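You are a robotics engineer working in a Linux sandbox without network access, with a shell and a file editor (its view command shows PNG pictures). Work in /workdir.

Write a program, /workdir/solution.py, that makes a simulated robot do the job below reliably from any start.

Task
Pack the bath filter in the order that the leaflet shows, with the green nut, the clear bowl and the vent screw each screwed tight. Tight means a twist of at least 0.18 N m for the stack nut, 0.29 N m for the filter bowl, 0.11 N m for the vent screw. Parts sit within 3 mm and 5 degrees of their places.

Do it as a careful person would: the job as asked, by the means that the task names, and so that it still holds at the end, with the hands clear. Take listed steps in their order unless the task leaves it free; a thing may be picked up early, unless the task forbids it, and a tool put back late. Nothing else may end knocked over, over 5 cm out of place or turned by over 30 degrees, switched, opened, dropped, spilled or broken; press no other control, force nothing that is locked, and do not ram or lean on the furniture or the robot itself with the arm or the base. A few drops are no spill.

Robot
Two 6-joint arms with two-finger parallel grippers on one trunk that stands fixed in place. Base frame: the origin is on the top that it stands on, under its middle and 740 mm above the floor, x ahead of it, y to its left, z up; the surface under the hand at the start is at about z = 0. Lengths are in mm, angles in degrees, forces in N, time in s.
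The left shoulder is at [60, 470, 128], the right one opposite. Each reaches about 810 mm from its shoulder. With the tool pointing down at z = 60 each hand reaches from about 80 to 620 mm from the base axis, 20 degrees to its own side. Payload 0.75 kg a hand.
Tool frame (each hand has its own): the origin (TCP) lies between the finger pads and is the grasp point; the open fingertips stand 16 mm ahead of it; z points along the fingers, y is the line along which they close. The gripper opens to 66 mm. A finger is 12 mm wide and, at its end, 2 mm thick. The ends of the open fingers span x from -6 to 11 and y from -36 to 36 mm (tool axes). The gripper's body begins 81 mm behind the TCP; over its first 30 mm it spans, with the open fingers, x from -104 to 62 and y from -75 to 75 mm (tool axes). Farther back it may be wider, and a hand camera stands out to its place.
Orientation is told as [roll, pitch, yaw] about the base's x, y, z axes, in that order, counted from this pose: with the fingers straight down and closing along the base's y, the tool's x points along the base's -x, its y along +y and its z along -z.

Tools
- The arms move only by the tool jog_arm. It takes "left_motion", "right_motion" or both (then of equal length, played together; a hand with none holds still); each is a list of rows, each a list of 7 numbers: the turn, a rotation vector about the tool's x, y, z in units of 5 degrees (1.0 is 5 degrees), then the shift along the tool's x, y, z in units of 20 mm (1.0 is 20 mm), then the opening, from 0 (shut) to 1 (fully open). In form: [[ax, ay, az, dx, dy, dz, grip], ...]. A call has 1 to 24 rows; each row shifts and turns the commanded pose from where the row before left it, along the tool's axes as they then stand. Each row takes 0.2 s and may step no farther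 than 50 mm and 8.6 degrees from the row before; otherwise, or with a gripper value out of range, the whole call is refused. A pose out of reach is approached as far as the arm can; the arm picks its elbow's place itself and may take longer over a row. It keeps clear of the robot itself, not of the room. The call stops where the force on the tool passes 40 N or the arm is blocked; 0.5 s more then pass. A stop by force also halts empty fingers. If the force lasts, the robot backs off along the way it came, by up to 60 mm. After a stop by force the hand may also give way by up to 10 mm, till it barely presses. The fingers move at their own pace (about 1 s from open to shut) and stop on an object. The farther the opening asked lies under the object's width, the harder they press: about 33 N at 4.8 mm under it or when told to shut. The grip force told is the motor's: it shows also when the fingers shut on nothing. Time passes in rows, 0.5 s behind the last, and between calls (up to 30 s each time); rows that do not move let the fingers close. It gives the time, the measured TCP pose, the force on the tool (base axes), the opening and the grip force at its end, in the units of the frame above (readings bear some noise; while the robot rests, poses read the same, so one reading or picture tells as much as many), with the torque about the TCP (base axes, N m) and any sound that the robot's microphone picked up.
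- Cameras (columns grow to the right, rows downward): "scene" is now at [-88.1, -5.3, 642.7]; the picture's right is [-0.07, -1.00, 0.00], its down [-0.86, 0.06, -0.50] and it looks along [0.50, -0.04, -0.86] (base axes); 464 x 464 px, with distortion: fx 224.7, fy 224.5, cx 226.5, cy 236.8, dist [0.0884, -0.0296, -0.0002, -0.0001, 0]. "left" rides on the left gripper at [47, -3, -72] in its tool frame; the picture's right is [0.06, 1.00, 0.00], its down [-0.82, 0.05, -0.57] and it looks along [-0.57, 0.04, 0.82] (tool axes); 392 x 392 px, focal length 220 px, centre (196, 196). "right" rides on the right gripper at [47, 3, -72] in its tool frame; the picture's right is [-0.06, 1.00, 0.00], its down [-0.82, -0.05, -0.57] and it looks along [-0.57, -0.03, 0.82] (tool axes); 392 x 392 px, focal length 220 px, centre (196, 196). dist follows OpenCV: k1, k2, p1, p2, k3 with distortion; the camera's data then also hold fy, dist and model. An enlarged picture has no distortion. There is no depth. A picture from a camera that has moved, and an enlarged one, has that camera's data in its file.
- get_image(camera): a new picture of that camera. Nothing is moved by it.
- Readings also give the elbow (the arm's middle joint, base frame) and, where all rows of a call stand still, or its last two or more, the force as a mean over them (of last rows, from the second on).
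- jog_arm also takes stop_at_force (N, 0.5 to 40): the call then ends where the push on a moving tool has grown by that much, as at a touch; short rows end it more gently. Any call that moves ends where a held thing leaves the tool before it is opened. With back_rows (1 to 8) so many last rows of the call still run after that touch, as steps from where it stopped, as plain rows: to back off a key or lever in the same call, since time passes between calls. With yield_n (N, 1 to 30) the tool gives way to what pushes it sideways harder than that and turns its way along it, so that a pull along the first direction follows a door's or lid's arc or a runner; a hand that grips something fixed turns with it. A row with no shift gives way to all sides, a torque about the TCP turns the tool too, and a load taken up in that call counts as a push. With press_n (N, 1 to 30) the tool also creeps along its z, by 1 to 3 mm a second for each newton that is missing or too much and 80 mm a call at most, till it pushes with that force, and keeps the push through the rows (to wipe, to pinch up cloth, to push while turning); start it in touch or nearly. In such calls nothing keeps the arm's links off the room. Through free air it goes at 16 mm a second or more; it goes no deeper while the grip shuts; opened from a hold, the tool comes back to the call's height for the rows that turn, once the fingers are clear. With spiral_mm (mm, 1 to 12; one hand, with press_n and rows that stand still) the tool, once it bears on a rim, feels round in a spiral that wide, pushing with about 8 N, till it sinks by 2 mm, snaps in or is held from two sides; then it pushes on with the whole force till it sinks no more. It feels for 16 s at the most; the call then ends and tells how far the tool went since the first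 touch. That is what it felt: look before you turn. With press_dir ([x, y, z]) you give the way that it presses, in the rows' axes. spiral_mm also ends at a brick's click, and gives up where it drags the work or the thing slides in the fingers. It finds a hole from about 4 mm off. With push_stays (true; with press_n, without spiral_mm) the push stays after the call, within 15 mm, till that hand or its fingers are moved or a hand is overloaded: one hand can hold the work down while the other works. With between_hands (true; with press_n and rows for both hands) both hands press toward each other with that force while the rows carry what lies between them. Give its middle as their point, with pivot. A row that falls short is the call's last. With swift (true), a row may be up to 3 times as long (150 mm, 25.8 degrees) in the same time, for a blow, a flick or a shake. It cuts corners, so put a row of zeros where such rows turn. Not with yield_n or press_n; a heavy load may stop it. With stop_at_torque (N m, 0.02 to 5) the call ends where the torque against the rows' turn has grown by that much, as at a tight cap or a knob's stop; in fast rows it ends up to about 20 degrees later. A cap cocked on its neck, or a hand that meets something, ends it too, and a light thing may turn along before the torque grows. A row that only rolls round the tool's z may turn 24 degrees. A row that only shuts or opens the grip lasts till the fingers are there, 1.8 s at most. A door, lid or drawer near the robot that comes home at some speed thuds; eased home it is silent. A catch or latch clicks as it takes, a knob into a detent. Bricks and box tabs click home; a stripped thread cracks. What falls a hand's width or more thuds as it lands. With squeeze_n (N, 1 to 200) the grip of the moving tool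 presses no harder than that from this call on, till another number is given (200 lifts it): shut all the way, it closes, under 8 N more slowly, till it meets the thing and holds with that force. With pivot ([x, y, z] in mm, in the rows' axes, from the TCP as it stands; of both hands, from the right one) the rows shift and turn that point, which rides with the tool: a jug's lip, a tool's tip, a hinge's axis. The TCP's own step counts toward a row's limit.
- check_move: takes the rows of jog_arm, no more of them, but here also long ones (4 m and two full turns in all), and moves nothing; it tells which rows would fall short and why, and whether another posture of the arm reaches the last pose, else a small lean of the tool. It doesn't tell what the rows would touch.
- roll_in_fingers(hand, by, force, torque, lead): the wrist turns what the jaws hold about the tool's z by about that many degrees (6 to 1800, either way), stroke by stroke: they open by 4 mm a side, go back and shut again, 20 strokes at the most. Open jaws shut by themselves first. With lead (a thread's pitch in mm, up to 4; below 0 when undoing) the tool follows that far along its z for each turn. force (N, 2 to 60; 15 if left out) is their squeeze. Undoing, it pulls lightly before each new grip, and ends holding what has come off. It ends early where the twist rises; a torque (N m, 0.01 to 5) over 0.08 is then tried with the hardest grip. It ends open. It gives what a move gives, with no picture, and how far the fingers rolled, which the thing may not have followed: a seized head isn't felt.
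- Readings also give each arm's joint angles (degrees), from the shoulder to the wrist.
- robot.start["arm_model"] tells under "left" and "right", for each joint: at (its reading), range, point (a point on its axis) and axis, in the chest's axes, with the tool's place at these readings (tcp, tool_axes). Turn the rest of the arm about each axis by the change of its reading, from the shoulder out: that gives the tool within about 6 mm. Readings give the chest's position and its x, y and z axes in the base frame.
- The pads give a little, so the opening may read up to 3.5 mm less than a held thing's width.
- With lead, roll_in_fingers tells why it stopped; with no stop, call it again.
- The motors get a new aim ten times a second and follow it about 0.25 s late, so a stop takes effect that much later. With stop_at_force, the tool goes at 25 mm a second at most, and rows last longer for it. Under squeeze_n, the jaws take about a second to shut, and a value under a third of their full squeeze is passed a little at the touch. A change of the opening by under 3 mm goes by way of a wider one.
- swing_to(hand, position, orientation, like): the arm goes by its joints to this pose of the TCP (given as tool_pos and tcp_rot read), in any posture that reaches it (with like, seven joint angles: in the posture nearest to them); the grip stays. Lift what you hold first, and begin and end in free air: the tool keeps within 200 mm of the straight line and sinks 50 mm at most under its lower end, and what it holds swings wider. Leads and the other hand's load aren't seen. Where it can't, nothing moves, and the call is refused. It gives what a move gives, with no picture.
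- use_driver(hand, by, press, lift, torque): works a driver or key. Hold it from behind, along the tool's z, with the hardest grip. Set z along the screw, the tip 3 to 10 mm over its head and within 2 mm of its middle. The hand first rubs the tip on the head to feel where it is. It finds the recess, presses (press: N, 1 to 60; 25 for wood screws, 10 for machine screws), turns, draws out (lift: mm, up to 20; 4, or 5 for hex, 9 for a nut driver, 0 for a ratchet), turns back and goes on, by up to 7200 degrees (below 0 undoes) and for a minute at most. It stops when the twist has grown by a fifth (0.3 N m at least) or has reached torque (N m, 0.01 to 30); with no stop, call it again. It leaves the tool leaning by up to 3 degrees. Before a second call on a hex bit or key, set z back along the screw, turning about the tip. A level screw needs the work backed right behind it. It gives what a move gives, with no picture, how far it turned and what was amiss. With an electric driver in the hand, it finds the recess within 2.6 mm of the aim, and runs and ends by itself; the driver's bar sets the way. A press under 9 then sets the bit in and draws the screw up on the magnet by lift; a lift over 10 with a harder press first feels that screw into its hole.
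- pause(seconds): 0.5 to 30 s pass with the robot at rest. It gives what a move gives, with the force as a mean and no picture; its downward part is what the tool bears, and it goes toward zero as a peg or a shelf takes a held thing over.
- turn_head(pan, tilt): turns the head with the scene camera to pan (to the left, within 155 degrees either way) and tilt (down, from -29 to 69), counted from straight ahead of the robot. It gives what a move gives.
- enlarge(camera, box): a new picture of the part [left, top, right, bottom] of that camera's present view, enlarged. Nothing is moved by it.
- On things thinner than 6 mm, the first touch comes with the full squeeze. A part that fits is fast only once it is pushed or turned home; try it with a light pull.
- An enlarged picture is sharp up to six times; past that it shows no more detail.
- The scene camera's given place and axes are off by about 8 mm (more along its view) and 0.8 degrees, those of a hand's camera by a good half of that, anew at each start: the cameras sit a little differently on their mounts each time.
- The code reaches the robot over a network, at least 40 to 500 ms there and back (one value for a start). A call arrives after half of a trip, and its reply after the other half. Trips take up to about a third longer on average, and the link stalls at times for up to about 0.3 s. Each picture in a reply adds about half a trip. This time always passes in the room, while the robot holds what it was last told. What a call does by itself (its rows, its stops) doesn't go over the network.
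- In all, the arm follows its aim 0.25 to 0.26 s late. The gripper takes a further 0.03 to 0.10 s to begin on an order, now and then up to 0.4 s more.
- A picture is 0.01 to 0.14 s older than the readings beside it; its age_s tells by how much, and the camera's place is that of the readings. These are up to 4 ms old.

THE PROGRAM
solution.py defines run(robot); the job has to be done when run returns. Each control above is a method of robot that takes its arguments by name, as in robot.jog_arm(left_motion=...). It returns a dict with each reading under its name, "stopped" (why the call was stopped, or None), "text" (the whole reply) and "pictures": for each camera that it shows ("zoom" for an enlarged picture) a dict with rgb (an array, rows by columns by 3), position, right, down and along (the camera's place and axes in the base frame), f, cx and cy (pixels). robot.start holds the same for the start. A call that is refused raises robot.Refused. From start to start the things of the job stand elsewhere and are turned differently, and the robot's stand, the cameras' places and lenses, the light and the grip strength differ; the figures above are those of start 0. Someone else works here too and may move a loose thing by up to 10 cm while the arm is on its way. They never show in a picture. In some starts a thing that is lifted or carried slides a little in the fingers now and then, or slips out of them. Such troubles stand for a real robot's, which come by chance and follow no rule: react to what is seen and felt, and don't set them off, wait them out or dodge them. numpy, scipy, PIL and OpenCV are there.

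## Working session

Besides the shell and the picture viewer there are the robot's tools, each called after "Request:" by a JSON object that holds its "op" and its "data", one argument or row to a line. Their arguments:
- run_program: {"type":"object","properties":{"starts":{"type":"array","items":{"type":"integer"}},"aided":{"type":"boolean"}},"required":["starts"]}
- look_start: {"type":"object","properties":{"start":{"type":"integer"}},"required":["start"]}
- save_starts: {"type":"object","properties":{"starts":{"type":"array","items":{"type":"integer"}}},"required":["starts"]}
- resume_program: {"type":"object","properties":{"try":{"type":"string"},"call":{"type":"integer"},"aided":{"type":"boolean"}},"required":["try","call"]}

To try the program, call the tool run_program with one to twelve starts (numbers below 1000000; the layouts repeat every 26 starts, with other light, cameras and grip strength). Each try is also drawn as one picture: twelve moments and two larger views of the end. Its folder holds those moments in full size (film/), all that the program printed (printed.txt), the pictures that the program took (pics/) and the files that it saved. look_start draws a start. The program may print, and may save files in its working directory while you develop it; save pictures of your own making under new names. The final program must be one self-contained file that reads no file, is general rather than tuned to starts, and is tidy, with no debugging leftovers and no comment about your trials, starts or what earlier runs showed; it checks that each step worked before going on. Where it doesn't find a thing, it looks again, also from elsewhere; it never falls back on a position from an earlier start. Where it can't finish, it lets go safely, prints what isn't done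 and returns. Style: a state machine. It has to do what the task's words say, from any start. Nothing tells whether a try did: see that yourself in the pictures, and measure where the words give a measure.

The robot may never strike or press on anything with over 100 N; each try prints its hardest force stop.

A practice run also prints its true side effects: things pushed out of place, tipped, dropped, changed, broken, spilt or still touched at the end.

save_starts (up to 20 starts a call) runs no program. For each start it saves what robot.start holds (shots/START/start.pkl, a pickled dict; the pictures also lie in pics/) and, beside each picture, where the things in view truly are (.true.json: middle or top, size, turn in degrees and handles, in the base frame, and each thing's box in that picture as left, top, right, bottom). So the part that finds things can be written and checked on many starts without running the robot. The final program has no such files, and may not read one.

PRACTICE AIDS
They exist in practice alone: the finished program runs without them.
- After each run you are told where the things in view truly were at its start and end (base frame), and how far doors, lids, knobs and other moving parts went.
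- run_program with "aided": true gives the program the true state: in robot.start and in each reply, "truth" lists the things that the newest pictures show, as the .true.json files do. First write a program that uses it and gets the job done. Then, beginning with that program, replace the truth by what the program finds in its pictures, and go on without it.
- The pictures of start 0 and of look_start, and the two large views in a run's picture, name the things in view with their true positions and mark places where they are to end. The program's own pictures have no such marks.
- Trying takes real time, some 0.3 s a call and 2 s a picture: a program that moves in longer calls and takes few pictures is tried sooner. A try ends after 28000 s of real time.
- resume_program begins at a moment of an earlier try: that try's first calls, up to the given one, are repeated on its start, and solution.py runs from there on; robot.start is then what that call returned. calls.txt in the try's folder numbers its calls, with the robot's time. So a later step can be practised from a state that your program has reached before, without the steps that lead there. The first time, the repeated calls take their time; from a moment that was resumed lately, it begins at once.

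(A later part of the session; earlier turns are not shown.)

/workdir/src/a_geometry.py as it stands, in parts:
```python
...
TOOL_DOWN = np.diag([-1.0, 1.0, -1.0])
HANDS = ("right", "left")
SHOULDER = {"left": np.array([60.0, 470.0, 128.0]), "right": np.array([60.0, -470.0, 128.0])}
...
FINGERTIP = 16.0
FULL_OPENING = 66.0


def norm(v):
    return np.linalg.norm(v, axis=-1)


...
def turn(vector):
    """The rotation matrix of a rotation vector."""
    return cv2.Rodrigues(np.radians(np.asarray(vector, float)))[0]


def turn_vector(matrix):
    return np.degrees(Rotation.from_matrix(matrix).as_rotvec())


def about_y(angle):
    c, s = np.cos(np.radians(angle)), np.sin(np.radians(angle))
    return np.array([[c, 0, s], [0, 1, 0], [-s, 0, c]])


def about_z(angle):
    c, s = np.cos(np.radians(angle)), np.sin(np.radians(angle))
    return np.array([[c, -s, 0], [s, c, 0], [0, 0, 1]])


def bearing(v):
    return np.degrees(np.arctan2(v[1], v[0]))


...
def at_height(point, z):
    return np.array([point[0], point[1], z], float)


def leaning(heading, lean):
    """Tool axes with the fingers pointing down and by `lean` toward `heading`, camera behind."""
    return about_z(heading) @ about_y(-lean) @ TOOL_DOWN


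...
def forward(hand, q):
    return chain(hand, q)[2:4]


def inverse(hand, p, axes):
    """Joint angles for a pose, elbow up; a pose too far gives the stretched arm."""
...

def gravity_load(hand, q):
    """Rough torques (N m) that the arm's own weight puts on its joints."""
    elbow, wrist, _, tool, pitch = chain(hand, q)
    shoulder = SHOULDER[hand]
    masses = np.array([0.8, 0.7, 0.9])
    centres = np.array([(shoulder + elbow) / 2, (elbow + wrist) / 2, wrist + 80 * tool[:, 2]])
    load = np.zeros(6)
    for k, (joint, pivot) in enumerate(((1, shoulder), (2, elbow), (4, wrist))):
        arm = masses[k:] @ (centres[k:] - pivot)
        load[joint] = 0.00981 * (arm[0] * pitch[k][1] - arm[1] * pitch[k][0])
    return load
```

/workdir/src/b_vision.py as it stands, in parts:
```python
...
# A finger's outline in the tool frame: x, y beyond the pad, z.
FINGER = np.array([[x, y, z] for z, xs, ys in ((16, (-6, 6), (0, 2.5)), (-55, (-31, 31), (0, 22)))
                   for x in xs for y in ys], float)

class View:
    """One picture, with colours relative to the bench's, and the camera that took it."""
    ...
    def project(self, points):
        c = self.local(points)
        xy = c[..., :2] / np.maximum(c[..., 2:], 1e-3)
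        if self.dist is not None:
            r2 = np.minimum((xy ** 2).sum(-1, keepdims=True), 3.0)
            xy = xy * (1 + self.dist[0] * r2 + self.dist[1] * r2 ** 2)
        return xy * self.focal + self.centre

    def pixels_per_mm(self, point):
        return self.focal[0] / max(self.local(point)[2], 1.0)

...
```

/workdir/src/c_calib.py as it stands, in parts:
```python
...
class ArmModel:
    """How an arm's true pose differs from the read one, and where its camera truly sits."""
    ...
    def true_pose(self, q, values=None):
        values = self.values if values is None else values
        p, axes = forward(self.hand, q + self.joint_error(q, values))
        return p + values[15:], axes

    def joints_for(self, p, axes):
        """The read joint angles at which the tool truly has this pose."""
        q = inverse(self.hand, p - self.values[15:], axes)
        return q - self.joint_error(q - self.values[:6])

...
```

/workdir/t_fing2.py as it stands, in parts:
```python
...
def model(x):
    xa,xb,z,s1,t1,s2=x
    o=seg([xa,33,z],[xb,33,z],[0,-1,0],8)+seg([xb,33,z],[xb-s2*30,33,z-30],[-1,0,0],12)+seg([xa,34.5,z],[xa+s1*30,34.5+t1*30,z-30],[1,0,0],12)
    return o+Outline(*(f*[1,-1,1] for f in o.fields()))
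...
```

View /workdir/v/s0.png

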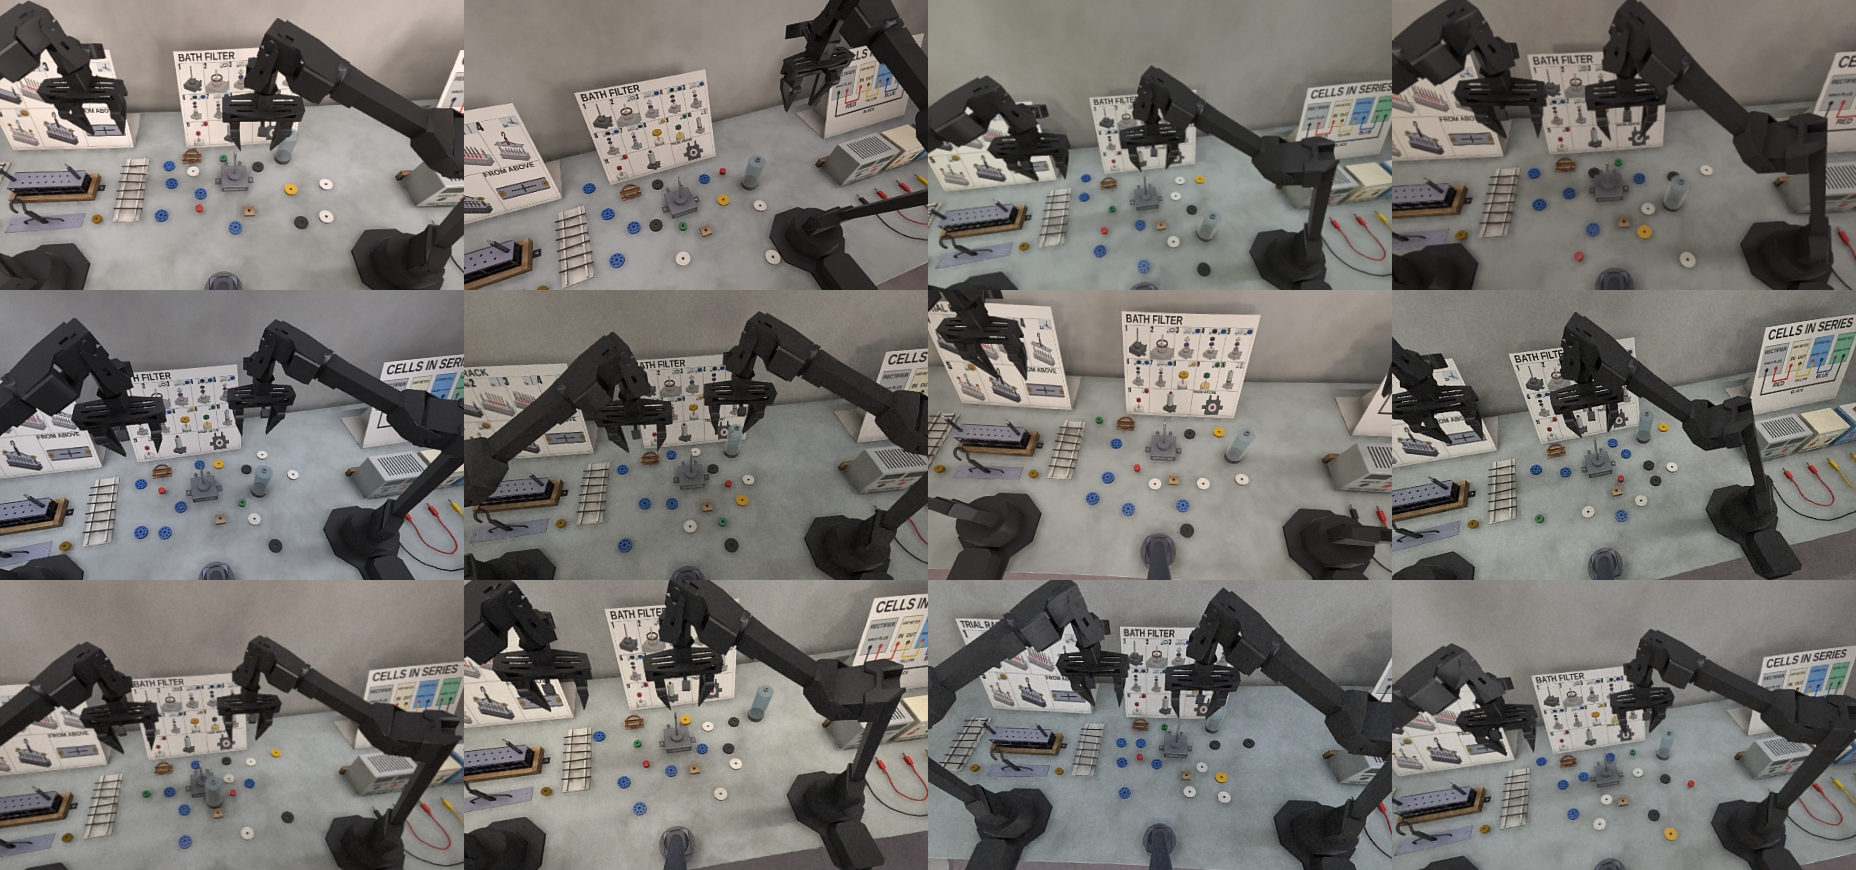

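```bash
cd /workdir; python3 - <<'E'
s=open('src/a_geometry.py').read()
s=s.replace('''def bearing(v):''','''def from_rpy(angles):
    return Rotation.from_euler("xyz", angles, degrees=True).as_matrix() @ TOOL_DOWN


def to_rpy(axes):
    return Rotation.from_matrix(axes @ TOOL_DOWN).as_euler("xyz", degrees=True)


def bearing(v):''')
s=s.replace('''def leaning(heading, lean):
    """Tool axes with the fingers pointing down and by `lean` toward `heading`, camera behind."""
    return about_z(heading) @ about_y(-lean) @ TOOL_DOWN
''','''def leaning(heading, lean, spin=0.0):
    """Tool axes with the fingers pointing down and by `lean` toward `heading`.

    The camera trails on the low side, unless the tool is spun about its own axis.
    """
    return about_z(heading) @ about_y(-lean) @ TOOL_DOWN @ about_z(spin)


def outward(hand, point):
    """The heading in which this arm stretches to the point."""
    return bearing(point - SHOULDER[hand])
''')
s=s.replace('''FULL_OPENING = 66.0
''','''FULL_OPENING = 66.0
JOINT_RANGE = np.array([[-170, -95, 26, -165, -100, -165], [170, 66, 165, 165, 122, 165]], float)
''')
s=s.replace('''def gravity_load''','''def in_range(q):
    return bool(np.all((q >= JOINT_RANGE[0]) & (q <= JOINT_RANGE[1])))


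def gravity_load''')
open('src/a_geometry.py','w').write(s)
s=open('src/b_vision.py').read()
s=s.replace('''FINGER = np.array([[x, y, z] for z, xs, ys in ((16, (-6, 6), (0, 2.5)), (-55, (-31, 31), (0, 22)))
                   for x in xs for y in ys], float)''','''FINGER = np.array([[x, y, z] for z, xs, ys in ((16.5, (-2, 8.5), (0, 2)), (-20, (-9, 15), (0, 21)), (-55, (-28, 33), (0, 26)))
                   for x in xs for y in ys], float)''')
open('src/b_vision.py','w').write(s)
E
cat > src/e_arm.py <<'E'


# ---------------------------------------------------------------------------- the arms


class Arm:
    """One arm, moved in true poses. It leads each joint by its sag and its friction."""

    ROW_SHIFT, ROW_TURN, ROWS = 36.0, 6.5, 24

    def __init__(self, robot, hand):
        self.robot, self.hand = robot, hand
        self.model = ArmModel(hand)
        self.grip = 1.0
        self.command = None
        self.trim = np.zeros((2, 6))
        self.note(robot.start)
        p, axes = forward(hand, self.q)
        self.camera_bias = robot.start["pictures"][hand]["position"] - p - axes @ self.model.mount[0]

    def note(self, reply):
        """Takes over the readings of a reply."""
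        self.q = inverse(self.hand, np.array(reply[self.hand + "_tool_pos"]), from_rpy(reply[self.hand + "_tcp_rot"]))
        self.opening = reply[self.hand + "_width"]
        self.moment = np.array(reply[self.hand + "_moment"])
        if reply["stopped"]:
            self.command = None
        return reply

    @property
    def pose(self):
        return self.model.true_pose(self.q)

    def joints_of_camera(self, eye, axes):
        tool = axes @ self.model.mount[1].T
        return inverse(self.hand, eye - self.camera_bias - tool @ self.model.mount[0], tool)

    def lead(self, q, sense):
        """The joint command under which the joints, moving in these senses, come to rest at q."""
        load = gravity_load(self.hand, q)
        sag = [0, 0.09, 0, 0, 0, 0] + load * [0, 0.14, 0.12, 0, 0.3, 0]
        friction = [0.13, 0.16, 0, 0.12, 0.12, 0.11] + np.abs(load) * [0, 0.09, 0.08, 0, 0, 0]
        rising = (1 + sense) / 2
        return q - sag + sense * friction + rising * self.trim[1] + (1 - rising) * self.trim[0]

    def resume(self):
        """Makes the commanded pose known again after a call that chose its own."""
        self.command = forward(self.hand, self.lead(self.q, np.zeros(6)))
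        self.note(self.robot.swing_to(hand=self.hand, position=self.command[0].tolist(),
                                      orientation=to_rpy(self.command[1]).tolist()))

    def rows_to(self, p, axes):
        """Rows that take the command to this read pose."""
        p0, axes0 = self.command
        step = turn_vector(axes0.T @ axes)
        count = int(max(norm(p - p0) / 49, norm(step) / 8.5)) + 1
        self.command = p, axes
        return [np.r_[step / count / 5, (p - p0) @ axes0 @ turn(step * k / count) / count / 20, self.grip].tolist()
                for k in range(count)]

    def send(self, rows, **options):
        for first in range(0, len(rows), self.ROWS):
            reply = self.note(self.robot.jog_arm(**{self.hand + "_motion": rows[first:first + self.ROWS]}, **options))
            if reply["stopped"]:
                break
        return reply

    def follow(self, joints, learn=True, **options):
        """Passes through these read joint angles, one to a row."""
        if self.command is None:
            self.resume()
        command, rows, at = self.command, [], self.q
        for q in joints:
            sense = np.where(np.abs(q - at) > 0.012, np.sign(q - at), 0)
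            at = np.where(sense != 0, q, at)
            rows += self.rows_to(*forward(self.hand, self.lead(q, sense)))
        reply = self.send(rows, **options)
        if learn and not reply["stopped"]:
            miss = np.clip(q - self.q, -0.4, 0.4)
            self.trim = np.clip(self.trim + 0.9 * miss * np.array([sense <= 0, sense >= 0]), -0.8, 0.8)
        return reply

    def line(self, p, axes=None, step=12.0):
        """Read joint angles along the straight line from here to a true pose."""
        p0, axes0 = self.pose
        change = np.zeros(3) if axes is None else turn_vector(axes0.T @ axes)
        count = int(max(norm(p - p0) / step, norm(change) / self.ROW_TURN)) + 1
        return [self.model.joints_for(p0 + t * (p - p0), axes0 @ turn(t * change))
                for t in np.arange(1, count + 1) / count]

    def move(self, p, axes=None, step=12.0, **options):
        return self.follow(self.line(p, axes, step), **options)

    def sweep(self, stations):
        """Goes by the joints through these read joint angles, easing in and out."""
        stations = np.array([self.q, *stations])
        lengths = [max(np.abs(b - a).sum() / 2 / self.ROW_TURN, np.abs(b - a).max() / self.ROW_TURN,
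                       norm(forward(self.hand, b)[0] - forward(self.hand, a)[0]) / self.ROW_SHIFT, 1e-3)
                   for a, b in zip(stations, stations[1:])]
        marks = np.r_[0, np.cumsum(lengths)]
        count = int(marks[-1]) + 3
        pace = np.cumsum(np.minimum(np.minimum(np.arange(count) + 1, count - np.arange(count)), 2.5))
        return self.follow(np.array([np.interp(pace / pace[-1] * marks[-1], marks, column) for column in stations.T]).T)

    def set_opening(self, width, **options):
        """Moves the fingers alone; 0 shuts them as hard as they can."""
        self.grip = float(np.clip(width / FULL_OPENING, 0, 1))
        return self.send([[0, 0, 0, 0, 0, 0, self.grip]], **options)
E
cat > x1.py <<'E'

import pickle
def run(robot):
    arms={h:Arm(robot,h) for h in HANDS};log={'start':robot.start,'views':[],'err':[]}
    for h,a in arms.items():
        p=np.array([300,SHOULDER[h][1],320.]);a.sweep([a.model.joints_for(p,leaning(0,0))])
    robot.turn_head(pan=-15,tilt=56)
    P=robot.get_image(camera='scene')['pictures']['scene'];S=View(P,'scene');log['scene']=P
    def zoom(v,X,rad):
        X=np.array(X,float);half=min(int(rad*v.pixels_per_mm(X)),v.size//2);u=np.clip(v.project(X),half,v.size-half).astype(int)
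        return robot.enlarge(camera=v.camera,box=[int(u[0]-half),int(u[1]-half),int(u[0]+half),int(u[1]+half)])['pictures']['zoom']
    for X in ([430,130,0],[430,-110,0],[430,-350,0],[150,130,0],[150,-110,0],[150,-350,0]):
        log['views'].append(('scene',zoom(S,X,190)))
    log['leaflet']=zoom(S,[600,-70,110],230)
    for h,a in arms.items():
        sg=1 if h=='right' else -1
        plan=[(250,-330,215,10,-20),(340,-300,230,25,-70),(380,-150,215,0,-130),(300,-60,215,22,0),(330,20,215,25,60),(200,-80,235,-8,30),(220,-200,205,0,90),(330,-200,240,30,140),(180,-280,230,15,45)]
        for x,y,z,lean,spin in plan:
            if h=='left': y=-y*0.75+20
            p=np.array([x,y,z],float);q=a.model.joints_for(p,leaning(outward(h,p),lean,-sg*spin))
            if not in_range(q): print('skip',h,p,q);continue
            a.sweep([q]);log['err'].append(np.r_[a.q-q,a.pose[0]-p])
            log['views'].append((h,robot.get_image(camera=h)['pictures'][h]))
        p=np.array([300,SHOULDER[h][1],320.]);a.sweep([a.model.joints_for(p,leaning(0,0))])
    log['bias']={h:a.camera_bias for h,a in arms.items()}
    pickle.dump(log,open('log.pkl','wb'))
E
cat > build.sh <<'E'
#!/bin/sh
# usage: build.sh [extra files]  -> solution.py
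cd /workdir; cat src/[a-z]_*.py "$@" > solution.py; python3 -m py_compile solution.py
E
chmod +x build.sh; ./build.sh x1.py
```

```text
(no output)
```

Request:
{"op": "run_program", "data": {
  "starts": [1],
  "aided": true
}}

```text
start 1: the program ran to its end; ended at 76 s after 51 calls; force stops 0; side effects: none; picture: runs/012_start1/film.png
truly, at the start (base frame, mm): seal ring middle [425.0, 0.0, 14.0], turned -90.0 degrees; grid disc middle [494.0, 132.0, 4.0], turned 112.0 degrees; felt pad middle [132.0, -92.0, 4.0], turned 54.0 degrees; grid disc middle [285.0, 20.0, 4.0], turned 83.0 degrees; carbon pad middle [267.0, -48.0, 4.0], turned 95.0 degrees; grid disc middle [364.0, 89.0, 4.0], turned 127.0 degrees; felt pad middle [44.0, -340.0, 4.0], turned 151.0 degrees; grid disc middle [197.0, 88.0, 4.0], turned -84.0 degrees; carbon pad middle [426.0, -99.0, 4.0], turned 149.0 degrees; grid disc middle [389.0, -270.0, 4.0], turned 36.0 degrees; felt pad middle [211.0, -401.0, 4.0], turned 52.0 degrees; press disc middle [277.0, -294.0, 4.0], turned 27.0 degrees; stack nut middle [229.0, -127.0, 7.0], turned -9.0 degrees; filter bowl middle [310.0, -415.0, 65.0], turned 109.0 degrees; vent screw middle [391.0, -346.0, 11.0], turned 66.0 degrees; trial rack middle [305.0, 430.0, 70.0], turned -90.0 degrees
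truly, at the end (base frame, mm): seal ring middle [425.0, 0.0, 14.0], turned -90.0 degrees; grid disc middle [494.0, 132.0, 4.0], turned 112.0 degrees; felt pad middle [132.0, -92.0, 4.0], turned 54.0 degrees; grid disc middle [285.0, 20.0, 4.0], turned 83.0 degrees; carbon pad middle [267.0, -48.0, 4.0], turned 95.0 degrees; grid disc middle [364.0, 89.0, 4.0], turned 127.0 degrees; felt pad middle [44.0, -340.0, 4.0], turned 151.0 degrees; grid disc middle [197.0, 88.0, 4.0], turned -84.0 degrees; carbon pad middle [426.0, -99.0, 4.0], turned 149.0 degrees; grid disc middle [389.0, -270.0, 4.0], turned 36.0 degrees; felt pad middle [211.0, -401.0, 4.0], turned 52.0 degrees; press disc middle [277.0, -294.0, 4.0], turned 27.0 degrees; stack nut middle [229.0, -127.0, 7.0], turned -9.0 degrees; filter bowl middle [310.0, -415.0, 65.0], turned 109.0 degrees; vent screw middle [391.0, -346.0, 11.0], turned 66.0 degrees; trial rack middle [305.0, 430.0, 70.0], turned -90.0 degrees
```

```bash
cd /workdir; python3 - <<'E'
import pickle,numpy as np
np.set_printoptions(suppress=True,linewidth=180,precision=2)
L=pickle.load(open('runs/012_start1/log.pkl','rb'));print(np.array(L['err']))
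from PIL import Image
ims=[np.array(Image.fromarray(p['rgb']).resize((330,330))) for _,p in L['views']]
ims+= [ims[0]*0]*(24-len(ims))
Image.fromarray(np.vstack([np.hstack(ims[i:i+6]) for i in range(0,24,6)])).save('v/a.png')
E
cat runs/012_start1/printed.txt | head
```

```text
[[-0.2   0.01 -0.12  0.31  0.11 -0.25 -0.1   0.2   0.6 ]
 [ 0.11 -0.03  0.06 -0.1  -0.15  0.35  0.    0.4  -0.  ]
 [ 0.28 -0.01  0.21 -0.15 -0.07  0.17 -1.5   0.9  -1.  ]
 [-0.17  0.23 -0.35  0.06  0.52  0.33  1.   -0.7  -0.3 ]
 [ 0.05  0.07 -0.04 -0.16  0.05 -0.04  0.1   0.   -0.5 ]
 [ 0.04 -0.26  0.32 -0.27  0.11 -0.21 -0.   -1.9   0.4 ]
 [ 0.25  0.23 -0.18  0.1  -0.05  0.29 -0.9   1.9  -0.3 ]
 [-0.17 -0.15  0.18  0.13 -0.18 -0.45  0.3  -0.8   0.1 ]
 [-0.06  0.07 -0.08  0.12 -0.07  0.06  0.2   0.6   0.3 ]
 [ 0.04 -0.17  0.09 -0.19  0.11  0.14 -1.    0.4   0.2 ]
 [ 0.19 -0.03  0.19 -0.03  0.09  0.24 -0.1   1.5  -1.2 ]
 [ 0.01 -0.3   0.63  0.06 -0.4  -0.21 -0.4   0.9  -0.8 ]
 [-0.01  0.06  0.12  0.06 -0.38 -0.17  0.6  -0.7  -0.8 ]
 [-0.04  0.3  -0.26 -0.09  0.34  0.   -0.5  -0.5  -1.6 ]
 [-0.    0.04 -0.32  0.04  0.12  0.02  0.3  -0.5   1.3 ]
 [-0.01  0.03 -0.26 -0.1   0.43  0.17 -0.6   0.2   1.2 ]
 [-0.07 -0.11  0.12  0.13 -0.09 -0.21 -0.3   0.2   0.1 ]
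 [ 0.19  0.12 -0.22 -0.16  0.23  0.4   0.4  -0.    0.6 ]]
```

View /workdir/v/a.png

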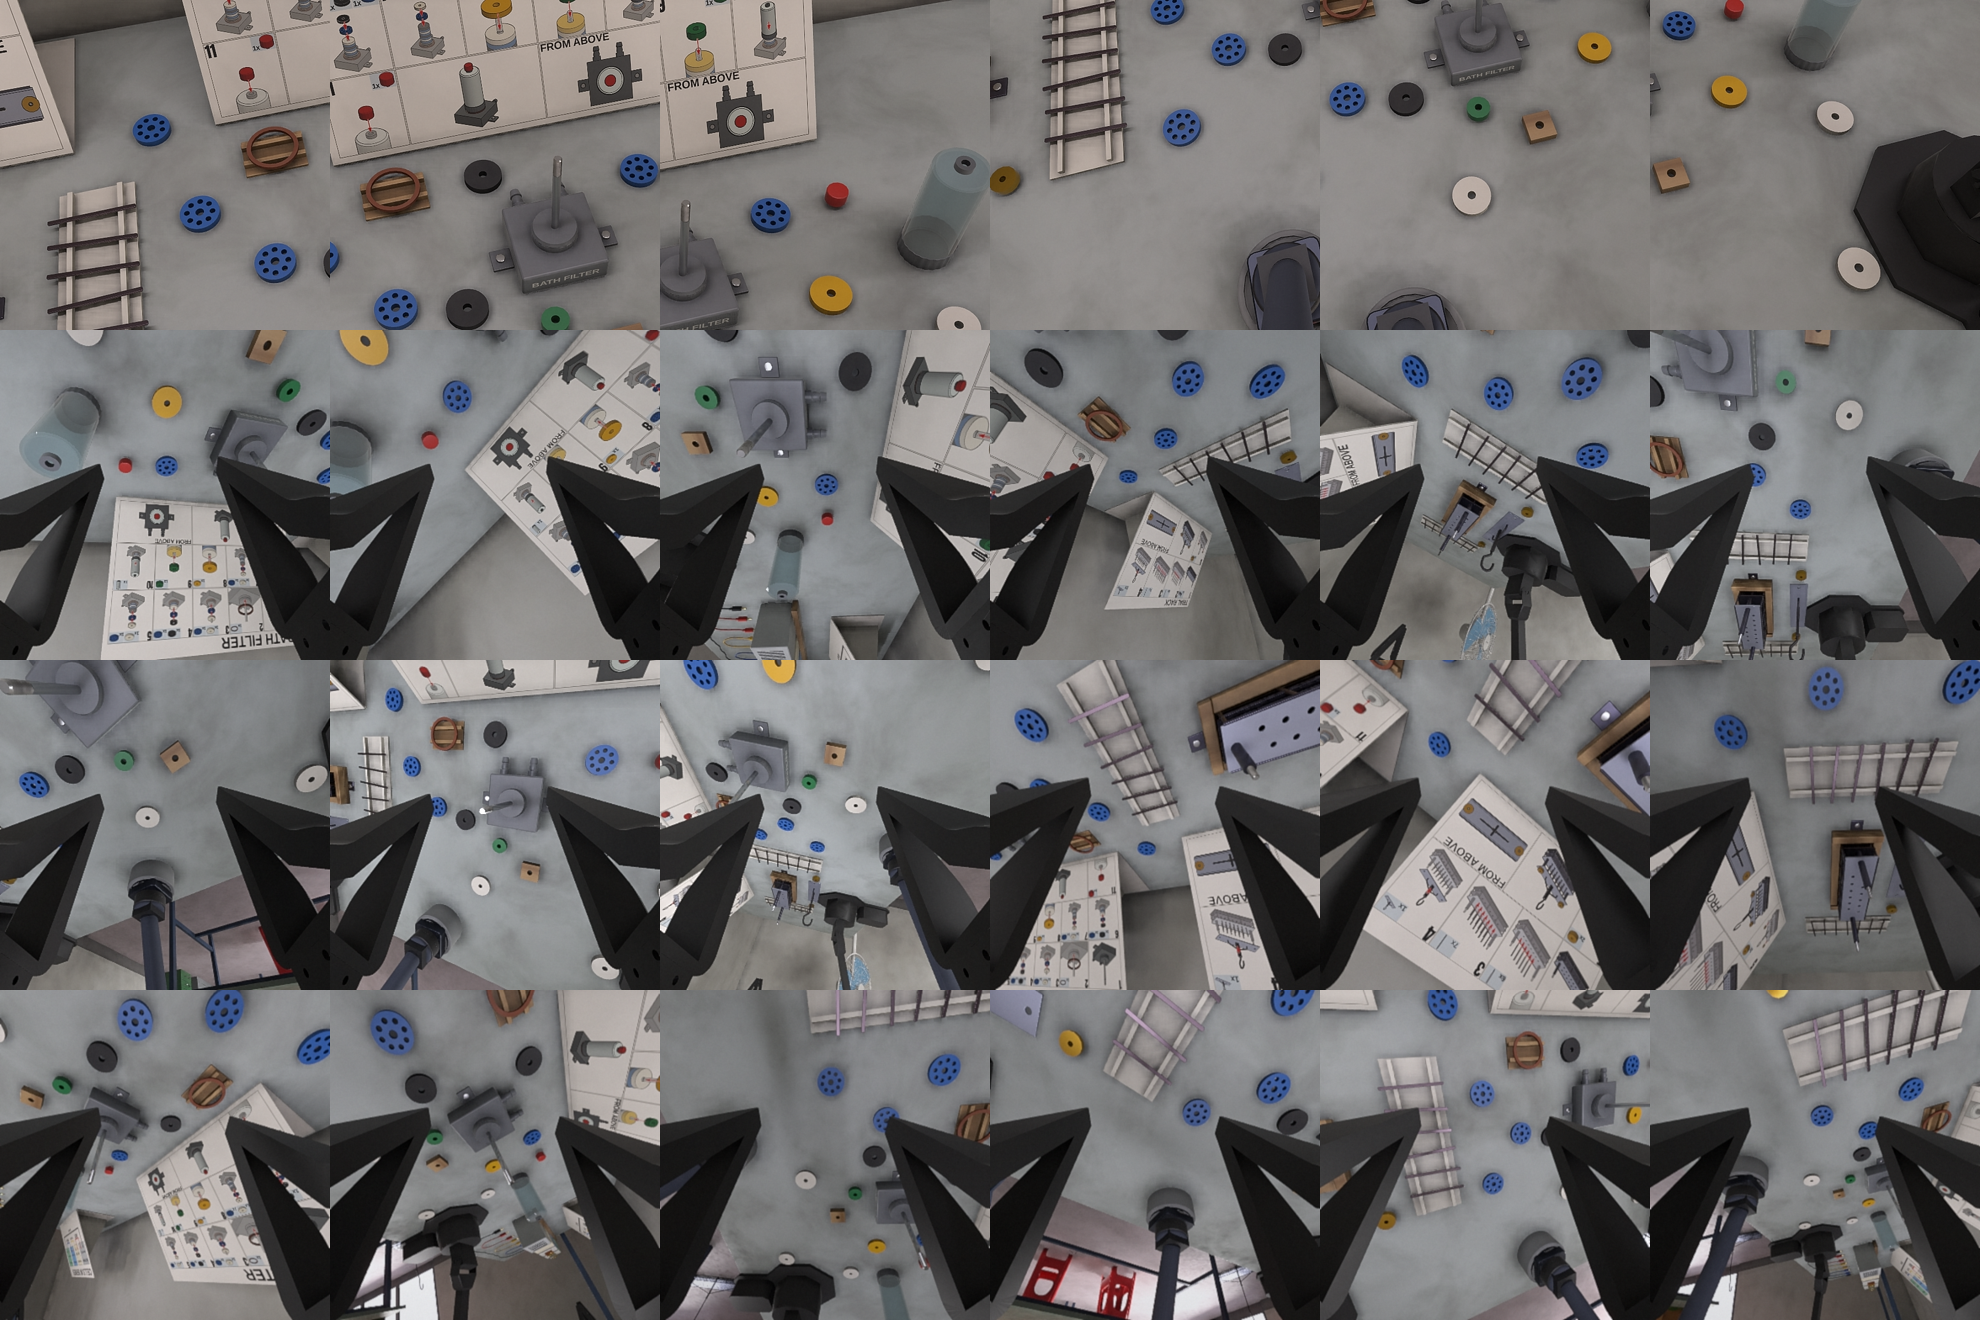

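```bash
cd /workdir; cat > x1.py <<'E'

import pickle
def run(robot):
    arms={h:Arm(robot,h) for h in HANDS};log={'start':robot.start,'views':[],'near':[]}
    T={x['name']:np.array(x['centre']) for x in robot.start['truth']}
    head=at_height(T['seal ring']+[-115,-150,0],0) if 'seal ring' in T else None
    for h,a in arms.items():
        p=np.array([280,SHOULDER[h][1],320.]);a.sweep([a.model.joints_for(p,leaning(0,0))])
    robot.turn_head(pan=-15,tilt=56)
    r=robot.get_image(camera='scene');P=r['pictures']['scene'];S=View(P,'scene');log['scene']=P;log['truth']=r['truth']
    T={x['name']:np.array(x['centre']) for x in r['truth']};head=at_height(T['seal ring']+[-115,-150,0],0);log['head']=head
    def zoom(v,X,rad):
        X=np.array(X,float);half=min(int(rad*v.pixels_per_mm(X)),v.size//2);u=np.clip(v.project(X),half,v.size-half).astype(int)
        return robot.enlarge(camera=v.camera,box=[int(u[0]-half),int(u[1]-half),int(u[0]+half),int(u[1]+half)])['pictures']['zoom']
    for X in ([430,130,0],[430,-110,0],[430,-350,0],[150,130,0],[150,-110,0],[150,-350,0]):
        log['views'].append(('scene',zoom(S,X,190)))
    log['leaflet']=zoom(S,head+[260,-10,120],200)
    for h,a in arms.items():
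        sg=1 if h=='right' else -1
        plan=[(-30,-260,225,10,-250,-150),(10,-140,215,-5,-100,0),(-60,-170,215,20,0,0),(-170,-170,235,-12,0,-230),(-220,-90,215,8,100,0),(-130,-60,215,0,0,0),(-160,20,215,25,0,0),(0,-30,225,22,-200,0)]
        for x,y,z,lean,tx,ty in plan:
            p=head+[x,sg*y,z];hd=outward(h,p);spin=(hd-bearing([tx-x,sg*(ty-y)])+180)%360-180
            R=leaning(hd,lean,np.clip(spin,-150,150))
            for k in range(40):
                q=a.model.joints_for(p,R)
                if in_range(q): break
                p=p-10*about_z(hd)[:,0]
            else: print('skip',h,p,q);continue
            a.sweep([q])
            log['views'].append((h,robot.get_image(camera=h)['pictures'][h]))
        hd=outward(h,head);R=leaning(hd,24)
        if in_range(a.model.joints_for(head+[0,0,205],R)):
          for d in ([-25,45,205],[-25,-45,205],[0,0,200]):
            a.sweep([a.model.joints_for(head+about_z(hd)@d,R)])
            P=robot.get_image(camera=h)['pictures'][h];log['near'].append((h,P,zoom(View(P,h),head+[0,0,130],45)))
          a.sweep([a.model.joints_for(head+about_z(hd)@[-60,0,240],R)])
        p=np.array([280,SHOULDER[h][1],320.]);a.sweep([a.model.joints_for(p,leaning(0,0))])
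    log['bias']={h:a.camera_bias for h,a in arms.items()}
    pickle.dump(log,open('log.pkl','wb'))
E
./build.sh x1.py
```

```text
(no output)
```

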